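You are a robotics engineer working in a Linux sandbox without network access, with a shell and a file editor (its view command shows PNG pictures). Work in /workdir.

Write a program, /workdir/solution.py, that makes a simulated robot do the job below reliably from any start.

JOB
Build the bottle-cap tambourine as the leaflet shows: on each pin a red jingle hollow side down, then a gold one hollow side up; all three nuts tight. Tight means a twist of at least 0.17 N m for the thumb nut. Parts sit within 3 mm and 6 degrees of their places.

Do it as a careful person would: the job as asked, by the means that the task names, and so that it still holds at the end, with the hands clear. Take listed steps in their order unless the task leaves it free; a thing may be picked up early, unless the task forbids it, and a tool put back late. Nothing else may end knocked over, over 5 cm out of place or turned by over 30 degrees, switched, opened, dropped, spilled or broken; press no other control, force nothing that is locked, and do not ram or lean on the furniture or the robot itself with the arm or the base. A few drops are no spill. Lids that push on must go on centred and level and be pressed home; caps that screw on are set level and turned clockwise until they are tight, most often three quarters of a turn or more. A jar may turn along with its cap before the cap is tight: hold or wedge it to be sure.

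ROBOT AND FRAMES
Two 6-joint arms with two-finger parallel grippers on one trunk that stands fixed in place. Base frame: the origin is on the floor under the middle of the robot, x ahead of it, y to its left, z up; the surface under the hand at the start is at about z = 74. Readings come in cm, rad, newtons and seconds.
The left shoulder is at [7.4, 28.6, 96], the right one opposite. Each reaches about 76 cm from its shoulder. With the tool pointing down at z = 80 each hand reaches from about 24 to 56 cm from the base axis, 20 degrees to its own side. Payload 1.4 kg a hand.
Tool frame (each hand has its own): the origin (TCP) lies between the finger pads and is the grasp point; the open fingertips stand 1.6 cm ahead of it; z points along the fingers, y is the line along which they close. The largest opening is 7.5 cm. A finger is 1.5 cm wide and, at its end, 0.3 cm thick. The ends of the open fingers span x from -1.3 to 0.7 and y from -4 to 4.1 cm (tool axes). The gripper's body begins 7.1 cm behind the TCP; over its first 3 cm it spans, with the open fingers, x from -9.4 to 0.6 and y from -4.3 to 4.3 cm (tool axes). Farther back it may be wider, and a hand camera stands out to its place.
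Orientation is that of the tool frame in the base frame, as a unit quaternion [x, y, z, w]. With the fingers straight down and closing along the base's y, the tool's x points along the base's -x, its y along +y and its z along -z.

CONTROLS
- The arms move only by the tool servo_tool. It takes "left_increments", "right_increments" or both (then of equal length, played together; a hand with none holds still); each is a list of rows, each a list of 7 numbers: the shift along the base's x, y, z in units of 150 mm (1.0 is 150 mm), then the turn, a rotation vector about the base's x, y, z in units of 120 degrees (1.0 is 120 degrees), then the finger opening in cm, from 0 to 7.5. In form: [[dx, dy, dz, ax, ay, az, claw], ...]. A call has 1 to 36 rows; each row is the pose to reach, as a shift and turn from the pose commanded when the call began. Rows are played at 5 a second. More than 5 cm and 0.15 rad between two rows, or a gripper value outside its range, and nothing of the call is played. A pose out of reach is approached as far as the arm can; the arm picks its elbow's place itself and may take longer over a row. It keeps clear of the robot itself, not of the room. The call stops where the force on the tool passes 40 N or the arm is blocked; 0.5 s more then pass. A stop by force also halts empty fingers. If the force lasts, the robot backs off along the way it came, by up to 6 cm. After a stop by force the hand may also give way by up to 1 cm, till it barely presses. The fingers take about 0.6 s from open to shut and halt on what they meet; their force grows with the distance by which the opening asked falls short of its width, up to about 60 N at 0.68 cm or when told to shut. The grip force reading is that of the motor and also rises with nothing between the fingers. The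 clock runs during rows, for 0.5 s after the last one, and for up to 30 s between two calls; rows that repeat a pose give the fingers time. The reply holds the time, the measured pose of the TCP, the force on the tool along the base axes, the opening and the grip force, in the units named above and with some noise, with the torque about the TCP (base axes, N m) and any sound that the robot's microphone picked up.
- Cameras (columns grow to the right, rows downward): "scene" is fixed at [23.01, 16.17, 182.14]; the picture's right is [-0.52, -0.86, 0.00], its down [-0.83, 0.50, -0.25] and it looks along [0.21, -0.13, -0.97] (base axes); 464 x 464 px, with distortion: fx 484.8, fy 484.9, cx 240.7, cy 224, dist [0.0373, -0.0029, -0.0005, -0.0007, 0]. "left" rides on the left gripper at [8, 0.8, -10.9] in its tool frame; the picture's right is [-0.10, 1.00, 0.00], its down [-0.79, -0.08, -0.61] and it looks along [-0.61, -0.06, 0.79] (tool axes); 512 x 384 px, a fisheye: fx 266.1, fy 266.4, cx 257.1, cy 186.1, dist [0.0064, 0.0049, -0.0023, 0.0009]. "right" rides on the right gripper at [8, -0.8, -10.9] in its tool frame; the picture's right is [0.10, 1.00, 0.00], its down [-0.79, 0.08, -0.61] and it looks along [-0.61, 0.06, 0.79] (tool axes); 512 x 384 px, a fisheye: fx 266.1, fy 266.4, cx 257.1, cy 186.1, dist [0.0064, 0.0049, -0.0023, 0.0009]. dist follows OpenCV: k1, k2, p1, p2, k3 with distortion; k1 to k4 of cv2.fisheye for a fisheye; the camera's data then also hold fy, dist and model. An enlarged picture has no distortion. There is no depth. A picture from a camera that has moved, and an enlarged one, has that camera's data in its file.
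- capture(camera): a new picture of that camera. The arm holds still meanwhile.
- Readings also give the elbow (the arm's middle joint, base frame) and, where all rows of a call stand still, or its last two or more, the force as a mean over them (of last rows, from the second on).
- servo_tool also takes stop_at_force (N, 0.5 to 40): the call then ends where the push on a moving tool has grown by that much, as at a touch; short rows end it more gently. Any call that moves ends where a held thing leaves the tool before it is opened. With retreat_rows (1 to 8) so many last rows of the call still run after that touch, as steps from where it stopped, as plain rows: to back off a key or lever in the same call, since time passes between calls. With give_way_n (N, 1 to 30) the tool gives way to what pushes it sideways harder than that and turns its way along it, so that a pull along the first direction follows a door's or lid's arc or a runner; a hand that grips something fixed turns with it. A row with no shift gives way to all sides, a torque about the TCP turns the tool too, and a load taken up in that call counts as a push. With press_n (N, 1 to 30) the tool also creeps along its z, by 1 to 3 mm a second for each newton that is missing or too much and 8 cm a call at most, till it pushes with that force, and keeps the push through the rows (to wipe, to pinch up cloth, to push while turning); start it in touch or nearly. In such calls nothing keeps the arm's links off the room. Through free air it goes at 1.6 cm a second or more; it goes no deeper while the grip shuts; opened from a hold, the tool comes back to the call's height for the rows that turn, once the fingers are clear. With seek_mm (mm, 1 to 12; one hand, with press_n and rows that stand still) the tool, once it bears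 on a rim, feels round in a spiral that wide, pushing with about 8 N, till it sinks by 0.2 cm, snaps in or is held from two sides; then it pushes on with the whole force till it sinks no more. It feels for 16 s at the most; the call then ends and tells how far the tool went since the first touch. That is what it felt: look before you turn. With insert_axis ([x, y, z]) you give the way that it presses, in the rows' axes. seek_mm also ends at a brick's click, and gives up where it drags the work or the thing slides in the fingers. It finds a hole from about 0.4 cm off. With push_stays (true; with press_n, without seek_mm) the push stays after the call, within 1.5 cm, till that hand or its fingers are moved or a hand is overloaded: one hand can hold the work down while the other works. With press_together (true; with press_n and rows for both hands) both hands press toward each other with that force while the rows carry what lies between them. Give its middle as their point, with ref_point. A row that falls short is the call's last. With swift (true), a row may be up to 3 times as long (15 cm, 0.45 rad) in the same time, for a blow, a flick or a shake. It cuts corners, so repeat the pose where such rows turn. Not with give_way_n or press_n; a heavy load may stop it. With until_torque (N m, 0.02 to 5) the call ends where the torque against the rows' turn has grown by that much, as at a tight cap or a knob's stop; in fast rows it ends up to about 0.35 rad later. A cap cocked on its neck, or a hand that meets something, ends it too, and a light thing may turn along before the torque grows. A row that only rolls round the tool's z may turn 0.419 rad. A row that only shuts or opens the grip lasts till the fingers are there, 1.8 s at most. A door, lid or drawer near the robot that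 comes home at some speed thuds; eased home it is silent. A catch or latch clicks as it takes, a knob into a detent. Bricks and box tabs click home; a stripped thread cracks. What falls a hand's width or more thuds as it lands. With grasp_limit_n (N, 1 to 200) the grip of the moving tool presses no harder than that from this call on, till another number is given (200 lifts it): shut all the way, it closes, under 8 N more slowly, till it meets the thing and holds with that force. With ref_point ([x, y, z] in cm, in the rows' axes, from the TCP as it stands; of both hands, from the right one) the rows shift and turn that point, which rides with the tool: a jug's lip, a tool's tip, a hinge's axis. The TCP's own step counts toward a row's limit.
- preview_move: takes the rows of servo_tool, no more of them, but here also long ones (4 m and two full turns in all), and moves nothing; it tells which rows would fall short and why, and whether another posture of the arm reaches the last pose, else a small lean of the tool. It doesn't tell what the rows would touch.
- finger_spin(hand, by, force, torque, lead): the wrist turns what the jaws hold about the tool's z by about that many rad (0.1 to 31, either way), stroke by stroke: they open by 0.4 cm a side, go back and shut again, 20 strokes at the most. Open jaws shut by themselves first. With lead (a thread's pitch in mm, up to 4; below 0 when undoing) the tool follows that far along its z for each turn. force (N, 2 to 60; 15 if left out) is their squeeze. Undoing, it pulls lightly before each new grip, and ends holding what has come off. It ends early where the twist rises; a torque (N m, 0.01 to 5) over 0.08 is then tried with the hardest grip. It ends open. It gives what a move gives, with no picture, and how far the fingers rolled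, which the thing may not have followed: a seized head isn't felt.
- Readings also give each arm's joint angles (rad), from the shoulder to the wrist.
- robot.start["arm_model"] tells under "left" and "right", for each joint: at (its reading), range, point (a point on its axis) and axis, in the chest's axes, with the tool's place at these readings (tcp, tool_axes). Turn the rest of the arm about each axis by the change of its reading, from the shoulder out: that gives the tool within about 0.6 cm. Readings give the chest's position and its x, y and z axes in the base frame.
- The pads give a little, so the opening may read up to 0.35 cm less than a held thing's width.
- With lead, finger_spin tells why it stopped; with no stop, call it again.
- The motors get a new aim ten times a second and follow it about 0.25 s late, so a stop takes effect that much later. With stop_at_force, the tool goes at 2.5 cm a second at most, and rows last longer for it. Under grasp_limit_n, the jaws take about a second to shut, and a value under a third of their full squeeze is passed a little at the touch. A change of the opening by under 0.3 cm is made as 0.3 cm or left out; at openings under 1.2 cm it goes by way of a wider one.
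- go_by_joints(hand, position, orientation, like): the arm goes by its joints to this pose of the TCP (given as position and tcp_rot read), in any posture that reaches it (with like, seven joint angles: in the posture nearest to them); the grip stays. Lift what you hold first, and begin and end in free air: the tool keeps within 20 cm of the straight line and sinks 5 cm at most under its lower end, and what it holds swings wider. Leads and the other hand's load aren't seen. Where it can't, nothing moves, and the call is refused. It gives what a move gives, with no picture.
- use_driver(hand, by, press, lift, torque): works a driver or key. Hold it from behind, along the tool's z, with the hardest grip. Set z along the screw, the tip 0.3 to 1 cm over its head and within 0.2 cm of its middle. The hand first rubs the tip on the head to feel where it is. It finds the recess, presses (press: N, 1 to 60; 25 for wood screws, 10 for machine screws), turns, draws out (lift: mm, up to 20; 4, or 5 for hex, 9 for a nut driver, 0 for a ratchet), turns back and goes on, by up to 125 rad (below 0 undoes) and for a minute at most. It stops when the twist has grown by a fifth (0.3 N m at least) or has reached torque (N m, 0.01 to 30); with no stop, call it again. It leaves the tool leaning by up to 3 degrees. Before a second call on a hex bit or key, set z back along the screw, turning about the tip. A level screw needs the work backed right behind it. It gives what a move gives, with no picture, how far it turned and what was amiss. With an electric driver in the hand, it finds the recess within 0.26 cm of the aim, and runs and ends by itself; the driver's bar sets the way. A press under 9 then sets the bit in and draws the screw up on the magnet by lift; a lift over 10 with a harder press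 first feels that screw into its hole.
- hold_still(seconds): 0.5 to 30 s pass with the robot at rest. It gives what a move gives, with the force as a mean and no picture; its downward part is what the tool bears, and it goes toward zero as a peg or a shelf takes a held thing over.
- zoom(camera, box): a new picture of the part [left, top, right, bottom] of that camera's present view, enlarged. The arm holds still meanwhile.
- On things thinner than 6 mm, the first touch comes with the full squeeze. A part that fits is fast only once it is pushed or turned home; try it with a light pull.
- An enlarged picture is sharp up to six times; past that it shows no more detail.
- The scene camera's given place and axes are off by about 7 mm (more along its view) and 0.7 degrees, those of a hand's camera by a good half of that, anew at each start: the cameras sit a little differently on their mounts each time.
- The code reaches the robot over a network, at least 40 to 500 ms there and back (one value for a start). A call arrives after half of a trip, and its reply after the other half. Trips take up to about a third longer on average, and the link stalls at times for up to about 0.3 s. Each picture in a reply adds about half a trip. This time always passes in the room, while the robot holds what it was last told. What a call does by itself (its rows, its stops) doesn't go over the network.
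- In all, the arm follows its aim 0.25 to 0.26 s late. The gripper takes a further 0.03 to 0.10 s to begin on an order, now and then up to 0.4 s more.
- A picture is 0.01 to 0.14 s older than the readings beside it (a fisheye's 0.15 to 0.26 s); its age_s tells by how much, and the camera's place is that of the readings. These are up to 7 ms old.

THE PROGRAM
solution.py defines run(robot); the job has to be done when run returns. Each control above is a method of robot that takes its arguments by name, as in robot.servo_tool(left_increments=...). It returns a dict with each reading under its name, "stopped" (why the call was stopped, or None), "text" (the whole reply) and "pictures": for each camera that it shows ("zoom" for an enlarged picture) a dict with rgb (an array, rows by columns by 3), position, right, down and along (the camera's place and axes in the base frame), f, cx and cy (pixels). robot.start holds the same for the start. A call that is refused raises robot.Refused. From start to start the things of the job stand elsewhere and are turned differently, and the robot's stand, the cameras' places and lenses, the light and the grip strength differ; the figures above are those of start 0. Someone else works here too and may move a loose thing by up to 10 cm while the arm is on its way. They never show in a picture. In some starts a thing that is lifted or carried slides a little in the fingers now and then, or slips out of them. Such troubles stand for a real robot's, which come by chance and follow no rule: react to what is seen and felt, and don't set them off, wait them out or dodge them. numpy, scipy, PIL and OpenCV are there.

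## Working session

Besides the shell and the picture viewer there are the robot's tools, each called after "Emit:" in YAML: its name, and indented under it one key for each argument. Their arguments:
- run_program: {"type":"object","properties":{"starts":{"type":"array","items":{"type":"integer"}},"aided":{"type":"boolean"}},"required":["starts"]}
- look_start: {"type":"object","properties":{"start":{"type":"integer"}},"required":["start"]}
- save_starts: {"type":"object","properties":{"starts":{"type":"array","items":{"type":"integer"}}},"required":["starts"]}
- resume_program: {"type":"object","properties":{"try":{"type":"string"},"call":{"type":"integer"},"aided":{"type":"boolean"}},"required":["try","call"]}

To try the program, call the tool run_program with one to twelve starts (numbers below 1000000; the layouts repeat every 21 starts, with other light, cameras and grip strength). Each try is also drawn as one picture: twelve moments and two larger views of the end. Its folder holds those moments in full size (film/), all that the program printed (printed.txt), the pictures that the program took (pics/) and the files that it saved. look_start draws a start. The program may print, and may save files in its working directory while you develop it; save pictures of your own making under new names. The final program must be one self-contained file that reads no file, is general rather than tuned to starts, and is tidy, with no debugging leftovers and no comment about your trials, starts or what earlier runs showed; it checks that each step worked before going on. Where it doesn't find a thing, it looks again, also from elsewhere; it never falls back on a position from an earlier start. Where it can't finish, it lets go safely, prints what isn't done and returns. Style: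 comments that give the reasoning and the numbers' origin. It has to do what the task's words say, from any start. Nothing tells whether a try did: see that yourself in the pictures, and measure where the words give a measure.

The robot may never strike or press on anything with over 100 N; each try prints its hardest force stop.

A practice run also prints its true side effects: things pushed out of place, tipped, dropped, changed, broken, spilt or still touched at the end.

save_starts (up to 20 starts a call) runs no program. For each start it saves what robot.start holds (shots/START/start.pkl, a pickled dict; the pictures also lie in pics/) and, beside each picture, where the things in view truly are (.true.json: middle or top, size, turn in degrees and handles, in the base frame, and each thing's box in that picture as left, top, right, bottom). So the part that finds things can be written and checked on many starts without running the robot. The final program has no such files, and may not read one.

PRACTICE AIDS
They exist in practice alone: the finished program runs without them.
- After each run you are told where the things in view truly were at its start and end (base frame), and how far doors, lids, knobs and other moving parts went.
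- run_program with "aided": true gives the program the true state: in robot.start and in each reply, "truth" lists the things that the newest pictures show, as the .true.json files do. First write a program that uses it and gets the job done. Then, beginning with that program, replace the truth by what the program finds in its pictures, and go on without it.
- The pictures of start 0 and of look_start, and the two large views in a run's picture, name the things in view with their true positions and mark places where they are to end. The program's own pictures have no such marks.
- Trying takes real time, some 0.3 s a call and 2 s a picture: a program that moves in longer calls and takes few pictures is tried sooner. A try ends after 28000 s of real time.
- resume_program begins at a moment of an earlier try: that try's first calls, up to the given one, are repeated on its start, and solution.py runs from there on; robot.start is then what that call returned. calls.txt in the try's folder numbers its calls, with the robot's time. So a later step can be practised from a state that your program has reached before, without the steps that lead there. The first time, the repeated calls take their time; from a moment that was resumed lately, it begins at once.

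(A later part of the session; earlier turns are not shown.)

```bash
cd /workdir && cat src/30_arm.py src/35_calibration.py src/38_room.py
```

```text
# ---------------------------------------------------------------- arms

JOINTS = [0, 1, 3, 4, 5, 6]     # the third entry of the readings is no joint
# Every exact move ends with the joints turning this way, so friction and backlash always sit on the
# same side. Joints 2 to 4 turn as they do when the hand sinks; 1 and 5 push the fingertips to
# opposite sides, as do 3 and 4, so a small correction in any direction needs no reversal.
FORWARD = np.array([1.0, 1.0, 1.0, -1.0, 1.0, 1.0])
RUN_UP = np.array([0.016, 0.022, 0.020, 0.016, 0.016, 0.016])   # rad; twice the backlash and more
FRICTION = np.array([0.007, 0.022, 0.013, 0.013, 0.012, 0.012])  # rad that a joint trails; refined on the way


class Arm:
    """One arm. All poses taken and given are true ones: the readings with the calibration applied."""

    def __init__(self, robot, name):
        start = robot.start
        model = start["arm_model"][name]
        chest = np.array(start["chest axes"]).T
        origin = np.array(start["chest position"])
        self.robot, self.name = robot, name
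        self.side = 1 if name == "left" else -1
        self.q0 = np.array(model["at"])[JOINTS]
        self.limits = np.array(model["range"])[JOINTS].T
        self.points = np.array(model["point"])[JOINTS] @ chest.T + origin
        self.axes = np.array(model["axis"])[JOINTS] @ chest.T
        self.axes /= np.linalg.norm(self.axes, axis=1)[:, None]
        self.tool0 = pose(squared_up(chest @ np.array(model["tool_axes"]).T), chest @ model["tcp"] + origin)
        self.base = self.points[0]
        self.roll_sense = np.sign(self.axes[5, 2])
        self.given_mount = inverse(self.tool0) @ camera_pose(start["pictures"][name])
        self.mount = self.given_mount.copy()
        self.errors = np.zeros(10)
        self.forward = FORWARD * [1, 1, 1, 1, -self.side, 1]
        self.trail = np.array([FRICTION, FRICTION])     # when turning down, when turning up
        self.sense = np.zeros(6)
        self.q = self.q0.copy()
        self.command = self.tool0.copy()
        self.lost = False
        self.opening = 7.5
        self.take(start)
        self.lens = View(self, start["pictures"][name])

    # -- kinematics

    def chain(self, q):
        """Tool pose and Jacobian at joint angles q."""
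        R, p = np.eye(3), np.zeros(3)
        points, axes = np.zeros((6, 3)), np.zeros((6, 3))
        for i in range(6):
            points[i], axes[i] = R @ self.points[i] + p, R @ self.axes[i]
            R = R @ turn(self.axes[i] * (q[i] - self.q0[i]))
            p = points[i] - R @ self.points[i]
        T = pose(R, p) @ self.tool0
        return T, np.vstack([np.cross(axes, T[:3, 3] - points).T, axes.T])

    def solve(self, T, q):
        """Joint angles for a tool pose, and by how much they miss it (cm; 1 rad counts as 20)."""
        weights = np.array([1, 1, 1, 20, 20, 20.0])
        for _ in range(50):
            at, J = self.chain(q)
            miss = gap(T, at) * weights
            if np.abs(miss).max() < 3e-4:
                break
            J = J * weights[:, None]
            step = np.linalg.solve(J.T @ J + 0.02 * np.eye(6), J.T @ miss)
            q = np.clip(q + step * min(1, 0.3 / np.abs(step).max()), *self.limits)
        return q, np.abs(miss).max()

    def misreading(self, q):
        """True minus read joint angles: an offset each, and sag in step with the weight's lever."""
        levers = [np.sin(q[1]), np.sin(q[1] + q[2]), np.sin(q[1] + q[2] + q[3]), np.cos(q[4])]
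        return self.errors[:6] + np.r_[0, self.errors[6:] * levers, 0]

    def pose_at(self, q):
        return self.chain(q + self.misreading(q))[0]

    def joints_for(self, T):
        """Read joint angles that put the tool truly at T; None where the arm has no room to work there."""
        bearing = self.bearing(T[:3, 3])
        roll = wrapped(np.arctan2(-T[0, 1], T[1, 1]) - bearing)
        true, miss = self.solve(T, np.array([-self.side * bearing, 0.6, 1.4, 1.0, 1.57, self.roll_sense * roll]))
        q = true - self.misreading(true - self.misreading(true))
        # The margins leave room for run-up and friction lead; the elbow must not lock straight.
        roomy = np.all(q > self.limits[0] + [0.05, 0.05, 0.25, 0.05, 0.05, 0.05]) and np.all(q < self.limits[1] - 0.05)
        return q if miss < 0.02 and roomy else None

    def bend(self, *poses):
        """The least bend of the elbow (rad) at these poses; 0 if the arm does not get to one of them."""
        least = np.pi
        for T in poses:
            q = self.joints_for(T)
            if q is None:
                return 0.0
            least = min(least, q[2])
        return least

    def bearing(self, point):
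        return np.arctan2(point[1] - self.base[1], point[0] - self.base[0])

    @property
    def pose(self):
        return self.pose_at(self.q)

    # -- motion

    def take(self, reply):
        """Keep the readings. Joints (0.1 degree steps) and pose (0.1 mm, 1 mrad) are merged by their precision."""
        self.reply = reply
        n = self.name
        self.width = reply[n + "_width"]
        self.read = pose(Rotation.from_quat(reply[n + "_tcp_rot"]).as_matrix(), reply[n + "_position"])
        q = np.radians(np.round(np.degrees(reply[n + "_joint angles"]), 1))[JOINTS]
        at, J = self.chain(q)
        weights = 1 / np.array([0.01, 0.01, 0.01, 0.001, 0.001, 0.001])
        J = J * weights[:, None]
        self.q = q + np.linalg.solve(J.T @ J + np.eye(6) / 0.0005 ** 2, J.T @ (gap(self.read, at) * weights))

    def rows(self, poses):
        scale = [15.0] * 3 + [np.radians(120)] * 3
        return {self.name + "_increments": [[*map(float, gap(T, self.command) / scale), float(self.opening)] for T in poses]}

    def send(self, aims, **options):
        """Play commanded poses, cut into rows and calls that servo_tool accepts. Any stop is trouble."""
        poses, last = [], self.command
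        for T in aims:
            d = gap(T, last)
            parts = int(max(np.linalg.norm(d[:3]) / 4.8, np.linalg.norm(d[3:]) / 0.145)) + 1
            poses += [between(last, T, (k + 1) / parts) for k in range(parts)]
            last = T
        for first in range(0, len(poses), 36):
            batch = poses[first:first + 36]
            reply = self.robot.servo_tool(**self.rows(batch), **options)
            self.take(reply)
            self.command = batch[-1]
            if reply["stopped"] or "out of reach" in reply["text"]:
                log("   ARM", reply["stopped"], [line for line in reply["text"].split("\n") if "out of reach" in line])
                self.lost, self.sense = True, np.zeros(6)
                if reply["stopped"]:
                    self.command = self.read
                raise Stopped(reply["stopped"] or "the %s arm fell short" % self.name)

    def regain_track(self):
        """After a stop the commanded pose is unknown. go_by_joints takes an absolute one; it needs free air."""
        if self.lost:
            T = self.read
            self.take(self.robot.go_by_joints(hand=self.name, position=T[:3, 3].tolist(),
                                              orientation=Rotation.from_matrix(T[:3, :3]).as_quat().tolist(),
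                                              like=list(self.reply[self.name + "_joint angles"])))
            self.command, self.sense, self.lost = T, np.zeros(6), False

    def rise(self, z, pace=2.0):
        """Straight up to height z at least; where the command is unknown, by steps from wherever it is."""
        if not self.lost and self.pose[2, 3] < z - 0.5:
            self.move(at_height(self.pose, z), pace=pace, free=False)
        for _ in range(3):
            if self.lost and self.pose[2, 3] < z - 1:
                with suppress(Stopped):
                    self.send([raised(self.command, z - self.pose[2, 3])])
        self.regain_track()

    def has_room(self, *poses):
        """Whether the robot would go through these poses without meeting itself."""
        joints = [self.joints_for(T) for T in poses]
        if any(q is None for q in joints):
            return False
        text = self.robot.preview_move(**self.rows([self.chain(q)[0] for q in joints]))["text"]
        return "short" not in text

    @staticmethod
    def load(q):
        """The shoulder's friction grows with the weight's lever."""
        return np.array([1, 0.6 + 0.6 * np.sin(q[1]), 1, 1, 1, 1])

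    def lead(self, q):
        """How far each command has to be ahead of its joint; a resting joint's lies midway, so it can't creep."""
        down, up = self.trail * self.load(q)
        return (up - down) / 2 + self.sense * (up + down) / 2

    def follow(self, path, rest=0, free=True):
        """Run through joint angles, each joint's command leading by what its friction makes it trail.

        After rest rows the leads are taken back, so that nothing creeps on while a picture is taken.
        """
        aims, last, run, self.sense = [], self.q, np.zeros(6), np.zeros(6)
        for q in path:
            moving = np.abs(q - last) > 0.003
            sense = np.where(moving, np.sign(q - last), self.sense)
            run = np.where(sense == self.sense, run, 0) + np.abs(q - last) * moving
            self.sense, last = sense, np.where(moving, q, last)
            aims.append(self.chain(q + self.lead(q))[0])
        sense = self.sense
        if rest:
            self.sense = np.zeros(6)
            aims += aims[-1:] * rest + [self.chain(path[-1] + self.lead(path[-1]))[0]]
        self.send(aims)
        if free and rest and not self.lost:
            short = np.clip((path[-1] - self.q) * sense, -0.012, 0.012) * (run > 0.012)
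            self.trail[(sense > 0).astype(int), range(6)] += 0.25 * short

    def relax(self):
        """Bring the command back to where the arm is, so that it doesn't spring when the fingers open."""
        self.follow([self.q], free=False)

    def path_through(self, poses, pace, q=None):
        """Joint angles along straight lines, at pace cm a row, eased at both ends."""
        q = self.q if q is None else q
        corners = [self.pose_at(q), *poses]
        lengths = [max(np.linalg.norm(d[:3]), 30 * np.linalg.norm(d[3:]), 1e-3)
                   for d in (gap(b, a) for a, b in zip(corners, corners[1:]))]
        marks = np.r_[0, np.cumsum(lengths)]
        rows = int(np.ceil(marks[-1] / pace * 1.2)) + 1
        s = np.arange(1, rows + 1) / rows
        path = []
        for at in marks[-1] * (0.4 * s + 0.6 * s * s * (3 - 2 * s)):
            leg = min(np.searchsorted(marks, at) - 1, len(lengths) - 1)
            T = between(corners[leg], corners[leg + 1], (at - marks[leg]) / lengths[leg])
            true = self.solve(T, q + self.misreading(q))[0]
            q = true - self.misreading(true - self.misreading(q))
            q = np.clip(q, self.limits[0] + [0.03, 0.03, 0.2, 0.03, 0.03, 0.03], self.limits[1] - 0.03)
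            path.append(q)
        return path

    def move(self, *poses, pace=3.5, rest=0, free=True):
        self.follow(self.path_through(poses, pace), rest, free)

    def run_in(self, goal, joints=1):
        """The end of an exact move: the chosen joints come to their goal turning forward."""
        return [goal - joints * self.forward * RUN_UP * (1 - share) for share in (0, 0, 0.35, 0.65, 0.85, 1)]

    def arrive(self, *poses, pace=3.5):
        """Move through poses and come to rest at the last one."""
        goal = self.joints_for(poses[-1])
        if goal is None:
            raise Trouble("the %s arm cannot reach %s" % (self.name, np.round(poses[-1][:3, 3], 1)))
        end = self.run_in(goal)
        self.follow(self.path_through([*poses[:-1], self.pose_at(end[0])], pace) + end[1:], rest=2)

    def way_to(self, T, z):
        """Poses that lead to T over height z. The joints' halfway pose makes the wrist roll the way it can."""
        above = at_height(T, max(z, T[2, 3]))
        goal = self.joints_for(above)
        if goal is None:
            raise Trouble("the %s arm cannot reach %s" % (self.name, np.round(T[:3, 3], 1)))
        start, middle = self.pose, self.pose_at((self.q + goal) / 2)
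        if apart(start[:3, 3], T[:3, 3]) < 3 and abs(self.q[5] - goal[5]) < 0.3:
            return [at_height(T, max(start[2, 3], T[2, 3])), T]
        return [at_height(P, max(z, P[2, 3])) for P in (start, middle)] + [above, T]

    # The last centimetre onto a post is made by the shoulder alone. With several joints turning, each
    # sticks and slips in its own time and the hand wobbles by 1 to 3 mm; one joint's arc is always the same.

    def sunk(self, q, point, z):
        """Joint angles after the shoulder has brought a point of the tool's frame to height z."""
        for _ in range(2):
            step = np.eye(6)[1] * 0.01
            here, there = (apply(self.pose_at(a), point)[2] for a in (q, q + step))
            q = q + step * (z - here) / (there - here)
        return q

    def landing(self, q, points, targets):
        """By how much (level, cm) the shoulder's arc would bring each point beside its target."""
        return np.array([(apply(self.pose_at(self.sunk(q, p, t[2])), p) - t)[:2] for p, t in zip(points, targets)])

    def aim(self, points, targets, within):
        """Trim the wrist till the points would land on their targets; the finest joints that can do it are used.

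        The wrist's pitch comes to rest about 0.7 mm off its goal, at random, so strokes are repeated till one hits.
        """
        for trial in range(12):
            miss = self.landing(self.q, points, targets)
            if np.linalg.norm(miss, axis=1).max() < within * (1 + trial / 12):
                return True
            effects = np.array([(self.landing(self.q + 0.01 * e, points, targets) - miss).ravel() * 100 for e in np.eye(6)[3:]]).T
            for joints in ([2], [1], [0], [1, 2], [0, 2], [0, 1], [0, 1, 2]):
                step = np.zeros(3)
                step[joints] = np.linalg.lstsq(effects[:, joints], -miss.ravel(), rcond=None)[0]
                left = np.linalg.norm(miss + (effects @ step).reshape(-1, 2), axis=1).max()
                if left < 0.7 * within and np.abs(step).max() < 0.07:
                    break
            step = np.r_[0, 0, 0, step]
            if np.abs(step).max() > 0.07:
                return False
            self.follow(self.run_in(self.q + step, step != 0), rest=2)
        return False

    def sink(self, point, z, then):
        """The shoulder lowers a point to height z, and the whole arm goes on to the pose then."""
        low = self.sunk(self.q, point, z)
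        arc = list(np.linspace(self.q, low, int(abs(low[1] - self.q[1]) / 0.008) + 3)[1:])
        self.follow(arc + [low] + self.path_through([then], 0.4, low), rest=1, free=False)

    def fingers(self, opening, **options):
        self.opening = opening
        self.send([self.command], **options)

    def grip(self, force, width):
        """Shut the fingers on a thing that wide; the pads give by up to 0.35 cm."""
        self.fingers(0, grasp_limit_n=force)
        log("   width", self.width, self.reply[self.name + "_grip_force"])
        if not width - 0.45 < self.width < width + 0.3:
            raise Trouble("the %s fingers shut at %.1f cm instead of %.1f" % (self.name, self.width, width))

    # -- sight

    def capture(self):
        return View(self, self.robot.capture(camera=self.name)["pictures"][self.name])

    def zoom(self, middle, half):
        """Enlarge the square around a pixel, kept inside the picture."""
        u, v = np.clip(middle, half, np.array(self.lens.rgb.shape[1::-1]) - half)
        box = [int(round(x)) for x in (u - half, v - half, u + half, v + half)]
        return View(self, self.robot.zoom(camera=self.name, box=box)["pictures"]["zoom"])

    def zoom_on(self, point, half):
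        return self.zoom(self.lens.pixels(apply(inverse(self.pose @ self.mount), point)), half)


# ---------------------------------------------------------------- calibration

TIP_X, TIP_Z, TIP_SPAN = 0.61, 1.27, 7.83     # the open fingertips' ends as the camera sees them (tool frame)


def find_fingertips(views):
    """The point between the open fingertips in the camera's frame, from equal zooms of different backgrounds."""
    view, given = views[0], views[0].arm.given_mount
    bright = np.max([v.layer("light") for v in views], axis=0)      # only the fingers stay dark in all
    rays = []
    for side in (1, -1):
        x, y = np.meshgrid(np.arange(-2.5, 2, 0.01), np.arange(-1.6, 1.6, 0.01), indexing="ij")
        patch = apply(inverse(given), np.stack([x + TIP_X, y + side * TIP_SPAN / 2, np.full_like(x, TIP_Z)], -1))
        light = np.nan_to_num(sample(bright, view.pixels(patch)), nan=1)
        level = (np.percentile(light, 4) + np.percentile(light[x > 0], 40)) / 2
        labels = ndimage.label(light < level)[0]
        finger = labels == np.bincount(labels[:60][labels[:60] > 0], minlength=2).argmax()
        end = finger & (x > x[finger].max() - 0.15)
        rays.append(patch[end].mean(0) / np.linalg.norm(patch[end].mean(0)))
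    across = TIP_SPAN * given[1, :3]
    lengths = np.linalg.lstsq(np.c_[rays[0], -rays[1]], across, rcond=None)[0]
    return (rays[0] * lengths[0] + rays[1] * lengths[1]) / 2


def calibrate(arms, sightings):
    """Find each arm's joint errors and camera tilt such that all sightings of each hoop agree and lie level.

    sightings maps the height of a hoop's top to its fits. Returns each fit's misfit in standard deviations.
    """
    spread = np.r_[[0.03] * 6, [0.008] * 4, [0.003] * 3]     # rad: offsets of a few degrees, sag, camera tilt
    usual = np.r_[[0] * 6, 0.012, 0, 0.01, 0.01, [0] * 3]     # the weight bends the arm down
    fits = [(z, fit) for z, group in sightings.items() for fit in group]
    roots = []
    for _, fit in fits:
        eye = inverse(fit.local)[:3, 3]
        doubt = np.linalg.inv(fit.certainty + np.eye(6)) * 4 + np.diag(np.r_[[0.06] * 3, [0.002] * 3] ** 2)    # backlash
        doubt[:3, :3] += np.outer(eye, eye) * (eye @ eye) * (0.06 / fit.view.focal[0]) ** 2     # range, from the size
        roots.append(np.linalg.cholesky(np.linalg.inv(doubt)).T)
    levels = [z for z, group in sightings.items() if group]

    def misfits(x):
        for arm, own in zip(arms, x[:26].reshape(2, 13) * spread + usual):
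            R = turn(own[10:]) @ arm.given_mount[:3, :3]
            arm.errors, arm.mount = own[:10], pose(R, [TIP_X, 0, TIP_Z] - R @ arm.fingertips)
        centres = dict(zip(levels, x[26:].reshape(-1, 2)))
        return np.array([root @ gap(inverse(flat_pose([*centres[z], z], yaw_of(fit.pose))) @ fit.pose, np.eye(4))
                         for (z, fit), root in zip(fits, roots)])

    def cost(x):
        m = misfits(x)
        soft = (1 + (m * m).sum(1, keepdims=True) / 25) ** -0.35     # a wrong fit mustn't spoil the rest
        return np.r_[(m * soft).ravel(), x[:26]]

    start = np.r_[np.zeros(26), *[np.median([f.pose[:2, 3] for f in sightings[z]], axis=0) for z in levels]]
    return np.linalg.norm(misfits(least_squares(cost, start, xtol=1e-4, ftol=1e-4).x), axis=1)


# ---------------------------------------------------------------- room for the hand

@cache
def hand_points(opening):
    """Points on the hand's outside (tool frame). The fingers are plates that flare away from the camera."""
    points = [[x, y, -7.1] for x in np.linspace(-9.4, 0.6, 8) for y in np.linspace(-4.3, 4.3, 7)]
    points += [[x, y, z] for x, z in ((8, -10.7), (9.6, -12.4)) for y in (-2, 0, 2)]
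    for z in np.linspace(FINGERTIP, -5, 10):
        far, thick = (np.interp(z, [-5, -4, -2.5, 0, FINGERTIP], v) for v in ([-9.4, -7, -4.8, -2.7, -1.3], [2.2, 1.8, 1.3, 0.7, 0.3]))
        for x in np.arange(0.7, far - 0.1, -0.5):
            points += [[x, side * (opening / 2 + y), z] for side in (1, -1) for y in (0, thick / 2, thick)]
    return np.array(points)


def ring_discs(centre, top):
    """Obstacles are upright discs: x, y, radius, height of the top."""
    return [[*(centre + POST_RING * heading(a))[:2], 1.7, top] for a in np.arange(0, 2 * np.pi, 0.15)]


def clearance(points, discs):
    """The least distance of any point from any disc, sideways or upward."""
    discs = np.reshape(discs, (-1, 4))
    sideways = np.linalg.norm(points[:, None, :2] - discs[:, :2], axis=2) - discs[:, 2]
    return np.maximum(sideways, points[:, 2:] - discs[:, 3]).min(initial=np.inf)
```

```bash
cd /workdir && cat src/40_bench.py
```

```text
# ---------------------------------------------------------------- what lies where

TEAL_TOP = STAND_TOP + HOOP_THICK
CAP = BEAD.high + HOOP_THICK        # the fitted teal hoop's top over the pinned hoop's
SEAT = {RED: 0.0, GOLD: RED.high, BEAD: 0.0, NUT: CAP}      # where a fitted part's underside is, over the hoop
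POSTS = {RED: PINS, GOLD: PINS, BEAD: BOLTS, NUT: BOLTS}


def merged(places, within=2.5):
    """Middles of clusters, the most often seen first."""
    groups = []
    for place in places:
        near = [g for g in groups if apart(np.mean(g, axis=0), place) < within]
        near[0].append(place) if near else groups.append([place])
    return [np.median(g, axis=0) for g in sorted(groups, key=len, reverse=True)]


def cells_near(places, radius):
    return np.any([np.hypot(GRID_X - p[0], GRID_Y - p[1]) < radius for p in places] or [GRID_X < 0], axis=0)


class Bench:
    """What is known of the things on the table, and the looking that keeps it true."""

    def __init__(self, robot):
        self.arms = self.left, self.right = Arm(robot, "left"), Arm(robot, "right")
        self.hoop = self.teal = None        # poses of the two hoops' tops
        self.capped = False                 # whether the teal hoop is on
        self.loose = {kind: [] for kind in POSTS}       # where the parts that still wait stand
        self.fitted = {kind: [] for kind in POSTS}      # the posts that have theirs
        self.pegs, self.stand = [], None

    def other(self, arm):
        return self.left if arm is self.right else self.right

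    # -- the whole table

    def outlook(self, arm, radius, inward, lean):
        bearing = -arm.side * inward
        return pose(hand_axes(bearing, lean), np.r_[(arm.base + radius * heading(bearing))[:2], 95])

    def park(self, arm):
        """Out of the other arm's way and view."""
        T = self.outlook(arm, 27, -0.45, 0.15)
        if np.abs(gap(T, arm.pose)).max() > 1.5:
            arm.move(*arm.way_to(T, 86), pace=4.5)

    def sweep(self, arm):
        """Wide pictures of the arm's half of the table."""
        self.park(self.other(arm))
        views = []
        for outlook in ((29, -0.3, 0.15), (38, -0.2, 0.42), (38, 0.25, 0.42), (27, 0.6, 0.0)):
            T = self.outlook(arm, *outlook)
            arm.arrive(*([T] if views else arm.way_to(T, 86)), pace=4.5)
            views.append(arm.capture())
        return views

    def circle_hoop(self, arm, place):
        """Zooms of the hoop from above, from both sides and from low down."""
        views = []
        for choices in ([(0, lean, 31) for lean in (0.05, 0.15, 0.25, 0.35, 0.45, 0.55)],
                        [(roll, lean, 28) for roll in (0.9, 0.7, 0.5, 0.3) for lean in (0.35, 0.5, 0.62)],
                        [(0, 0.65, 27), (0, 0.7, 34)],
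                        [(roll, lean, 28) for roll in (-0.9, -0.7, -0.5, -0.3) for lean in (0.35, 0.5, 0.62)]):
            for roll, lean, distance in choices:
                R = hand_axes(arm.bearing(place) - arm.side * roll, lean)
                sight = R @ [-np.sin(0.33), 0, np.cos(0.33)]      # the middle of what the fingers leave in view
                T = pose(R, place - distance * sight - R @ arm.mount[:3, 3])
                if arm.bend(T) > 0.65:
                    arm.arrive(T, pace=4.5)
                    views.append(arm.zoom([256, 130], 130))
                    break
        return views

    def sight_rings(self, views, colour, z):
        """Fits of a hoop of this colour, in those pictures that show one."""
        spots = [(view, *spot_ring(view, colour, z)) for view in views]
        fits = [fit_at(view, lambda eye: ring_edges(eye, colour), flat_pose(place), [3, 3, 2, 0.08, 0.08, 1e-3], 1.5)
                for view, place, match in spots if match > 0.35]
        return [fit for fit in fits if fit.share > 0.55]

    def survey(self):
        """Find everything, and calibrate the arms on the two hoops."""
        views, rings = [], {HOOP_TOP: [], TEAL_TOP: []}
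        for arm in self.arms:
            wide = self.sweep(arm)
            arm.grey = table_grey(wide)
            rings[HOOP_TOP] += self.sight_rings(wide, "wood", HOOP_TOP)
            rings[TEAL_TOP] += self.sight_rings(wide, "teal", TEAL_TOP)
            if not rings[HOOP_TOP]:
                raise Trouble("the pinned hoop is not in sight")
            zooms = self.circle_hoop(arm, max(rings[HOOP_TOP], key=lambda fit: fit.share).pose[:3, 3])
            arm.fingertips = find_fingertips(zooms)
            rings[HOOP_TOP] += self.sight_rings(zooms, "wood", HOOP_TOP)
            views += wide
        misfits = calibrate(self.arms, rings)
        log("misfits", misfits.round(1))
        self.place_hoop([fit for fit in rings[HOOP_TOP] if fit.view.fisheye is None])
        self.take_stock(views)

    def place_hoop(self, fits):
        if not fits:
            raise Trouble("the pinned hoop is not in sight")
        self.hoop = flat_pose([*np.median([fit.pose[:2, 3] for fit in fits], axis=0), HOOP_TOP], spot_yaw(fits, self.capped))
        log("hoop", self.hoop[:3, 3], "%.0f" % np.degrees(wrapped(yaw_of(self.hoop) + np.pi / 4)))

    def look_around(self):
        """Find everything anew, after something was not where or as it should be."""
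        if self.hoop is None:
            return self.survey()
        views = [view for arm in self.arms for view in self.sweep(arm)]
        colour, z = ("teal", HOOP_TOP + CAP) if self.capped else ("wood", HOOP_TOP)
        places = [fit.pose[:3, 3] for fit in self.sight_rings(views, colour, z)] or [self.hoop[:3, 3]]
        self.place_hoop(self.sight_rings(self.circle_hoop(self.right, np.median(places, axis=0)), colour, z))
        self.take_stock(views)

    def take_stock(self, views):
        """The teal hoop, the loose parts and the bare table, from wide pictures."""
        self.views = views  # DEV
        if not self.capped:
            fits = self.sight_rings(views, "teal", TEAL_TOP)
            if not fits:
                raise Trouble("the teal hoop is not in sight")
            x, y, z = np.median([fit.pose[:3, 3] for fit in fits], axis=0)
            self.teal = flat_pose([x, y, TEAL_TOP if self.stand is None or z > HOOP_TOP + 0.75 else HOOP_TOP])
            self.stand = self.teal[:3, 3] if self.teal[2, 3] > HOOP_TOP else self.stand
            log("teal", self.teal[:3, 3], z)
        for kind in POSTS:
            missing = len(POSTS[kind]) - len(self.fitted[kind])
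            self.loose[kind] = merged(place for view in views for place in self.waiting(view, kind))[:missing]
            log(kind.name, np.round(self.loose[kind], 1).reshape(-1, 3)[:, :2].tolist())
        self.pegs += self.loose[RED] + self.loose[GOLD]
        self.map_table(views)

    def waiting(self, view, kind):
        """Places of the loose parts of a kind. Jingles wait over the wooden tray, the rest on the bare table."""
        return [place for place, plain, _ in spot_parts(view, kind, kind.rest)
                if (plain < 0.75) == kind.jingle and min(apart(place, arm.base) for arm in self.arms) < 80
                and apart(place, self.hoop[:3, 3]) > HOOP_OUTER + 1]

    def map_table(self, views):
        """How far each spot is from anything that stays (edge, tray, stand, leaflet), and those things as discs."""
        bare = sum(np.nan_to_num(from_above(view, "table", TABLE)) > 0.5 for view in views) >= 2
        top = ndimage.binary_fill_holes(bare)
        movable = cells_near([self.hoop[:3, 3]], HOOP_OUTER + 1.2 + 2 * self.capped) | cells_near(self.loose[BEAD] + self.loose[NUT], 2.8)
        bare |= movable & ndimage.binary_closing(top, iterations=5)
        taken = ndimage.binary_opening(~bare, np.ones((3, 3)))      # specks under 1.5 cm are dirt or grain
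        self.room = ndimage.distance_transform_edt(np.pad(~taken, 1))[1:-1, 1:-1] * GRID
        low = cells_near(self.pegs, 7) | cells_near([self.stand], 15)
        x, y, things, low = (a[::3, ::3] for a in (GRID_X, GRID_Y, taken & (top | low), low))
        self.low_things = [[a, b, 0.9, STAND_TOP - 0.2] for a, b in zip(x[things & low], y[things & low])]
        self.tall_things = [[a, b, 2.0, TABLE + 30] for a, b in zip(x[things & ~low], y[things & ~low])]

    def room_at(self, places):
        cells = (np.asarray(places)[..., :2] - [GRID_X[0, 0], GRID_Y[0, 0]]) / GRID
        return ndimage.map_coordinates(self.room, np.moveaxis(np.atleast_2d(cells), -1, 0), order=1)

    def post_discs(self, hoop):
        discs = []
        for k in range(8):
            x, y, _ = apply(hoop, post_at(k))
            discs += [[x, y, 0.3, HOOP_TOP + (PIN_HIGH if k in PINS else BOLT_HIGH)]]
            discs += [[x, y, kind.radius, HOOP_TOP + SEAT[kind] + kind.high] for kind in POSTS if k in self.fitted[kind]]
        return discs

    def obstacles(self, but=None, hoop=True):
        """All that a hand has to keep clear of, except the part at the place but."""
        discs = self.low_things + [[*p[:2], kind.radius, p[2] + kind.high] for kind in POSTS for p in self.loose[kind] if p is not but]
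        if not self.capped and but is not self.teal:
            discs += ring_discs(self.teal[:3, 3], self.teal[2, 3])
        if hoop:
            discs += ring_discs(self.hoop[:3, 3], HOOP_TOP + CAP * self.capped) + self.post_discs(self.hoop)
        return discs

    # -- from close by

    def rods(self):
        """The stretches of the posts that still show: (post, radius, from, to), heights over the hoop."""
        if self.capped:
            return [(k, BOLT_RADIUS, CAP + 0.1, BOLT_HIGH - 0.15) for k in BOLTS if k not in self.fitted[NUT]]
        return ([(k, BOLT_RADIUS, 2.4 if k in self.fitted[BEAD] else 0.2, BOLT_HIGH - 0.15) for k in BOLTS] +
                [(k, PIN_RADIUS, 0.2 + 0.65 * sum(k in self.fitted[j] for j in (RED, GOLD)), PIN_HIGH - 0.15) for k in PINS])

    def body_edges(self, eye):
        if self.capped:
            return [(points + CAP * UP, *rest) for points, *rest in teal_edges(eye - CAP * UP, holes=False)]
        return ring_edges(eye, "wood")

    def hoop_edges(self, eye):
        return self.body_edges(eye) + [flank for k, *rod in self.rods() for flank in rod_edges(eye, [post_at(k)], *rod, "any")]

    def refit_hoop(self, view, reach=0.7, span=0.12, least=0.3):
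        """The hoop's pose as this picture shows it, free of the arm's errors."""
        ring = fit_at(view, self.body_edges, self.hoop, [1, 1, 0.3, 0.005, 0.005, 1e-3], reach)
        if ring.share < least:
            raise Trouble("the hoop is not where it was")
        if self.capped:     # only a wide picture shows enough of the holes
            angle, margin = wrapped(spot_holes(view, ring.local @ flat_pose(CAP * UP)), np.pi / 4), view.fisheye is not None
        else:
            angle, margin = scan_turn(view, ring.local, self.rods(), span)
        fit = Fit(view, self.hoop_edges, ring.local @ flat_pose([0, 0, 0], angle * (margin > 0.5)), [0.1, 0.1, 0.1, 0.002, 0.002, 0.005], 0.1)
        log("   hoop", gap(fit.pose, self.hoop)[:3], np.degrees(gap(fit.pose, self.hoop)[3:]), "share %.2f margin %.1f" % (ring.share, margin))
        self.hoop = flat_pose([*fit.pose[:2, 3], HOOP_TOP], yaw_of(fit.pose))
        return fit.pose

    def turn_to_match(self, k, place):
        """Correct the hoop's turn by where its post k was seen."""
        x, y, _ = place - self.hoop[:3, 3]
        self.hoop = flat_pose(self.hoop[:3, 3], np.arctan2(y, x) - k * np.pi / 4)

    def tip_of(self, arm, k):
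        """The tip of post k as the arm's camera sees it now, and the picture."""
        view = arm.zoom_on(apply(self.hoop, post_at(k) + 2 * UP), 125)
        tip = apply(self.refit_hoop(view), post_at(k) + UP * (PIN_HIGH if k in PINS else BOLT_HIGH))
        if self.capped:     # the teal hoop has play on the bolts
            fit = fit_at(view, bolt_end_edges, flat_pose(tip), [0.3, 0.3, 0.01, 1e-3, 1e-3, 1e-3], 0.4)
            log("   bolt", fit.pose[:3, 3] - tip, "share %.2f" % fit.share)
            if fit.share < 0.3:
                raise Trouble("the bolt's end is not in sight")
            tip = fit.pose[:3, 3]
            self.turn_to_match(k, tip)
        return tip, view

    def find_part(self, arm, kind, place, within=2.6):
        """Where the part that was near place stands now."""
        view = arm.zoom_on(place + kind.high * UP, 70)
        places = [p for p, *_ in spot_parts(view, kind, place[2]) if apart(p, place) < within]
        guess = min(places, key=lambda p: apart(p, place), default=place)
        fit = fit_at(view, kind.edges, flat_pose(guess), [1, 1, 0.15, 0.01, 0.01, 1e-3], 0.5, kind.rough)
        log("   found", kind.name, len(places), fit.pose[:3, 3] - place, "share %.2f" % fit.share)
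        if fit.share < 0.4:
            raise Trouble("no %s stands at %s" % (kind.name, np.round(place[:2])))
        return fit.pose[:3, 3]

    def held_part(self, arm, kind, guess):
        """The part's pose in the tool's frame."""
        view = arm.zoom_on(apply(arm.pose @ guess, kind.high / 2 * UP), 46)
        fit = Fit(view, kind.edges, inverse(arm.mount) @ guess, [0.5, 0.5, 0.3, 0.03, 0.03, 1e-3], 0.5, kind.rough)
        held = arm.mount @ fit.local
        log("   held", gap(held, guess)[:3], np.degrees(gap(held, guess)[3:]), "share %.2f" % fit.share)
        if fit.share < 0.35:
            raise Trouble("the %s is not in the fingers as it should be" % kind.name)
        return held

    def find_teal(self, view, guess, reach):
        """The teal hoop's pose in the camera's frame, turned so that post 0 is one of its holes."""
        ring = Fit(view, lambda eye: teal_edges(eye, False), guess, [1, 1, 0.5, 0.03, 0.03, 1e-3], reach)
        if ring.share < 0.35:
            raise Trouble("the teal hoop is not where it should be")
        angle = wrapped(spot_holes(view, ring.local), np.pi / 4)
        fit = Fit(view, teal_edges, ring.local @ flat_pose([0, 0, 0], angle), [0.1, 0.1, 0.1, 0.01, 0.01, 0.02], 0.15)
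        log("   teal", gap(fit.local, guess)[:3], np.degrees(angle), "share %.2f %.2f" % (ring.share, fit.share))
        return fit.local
```

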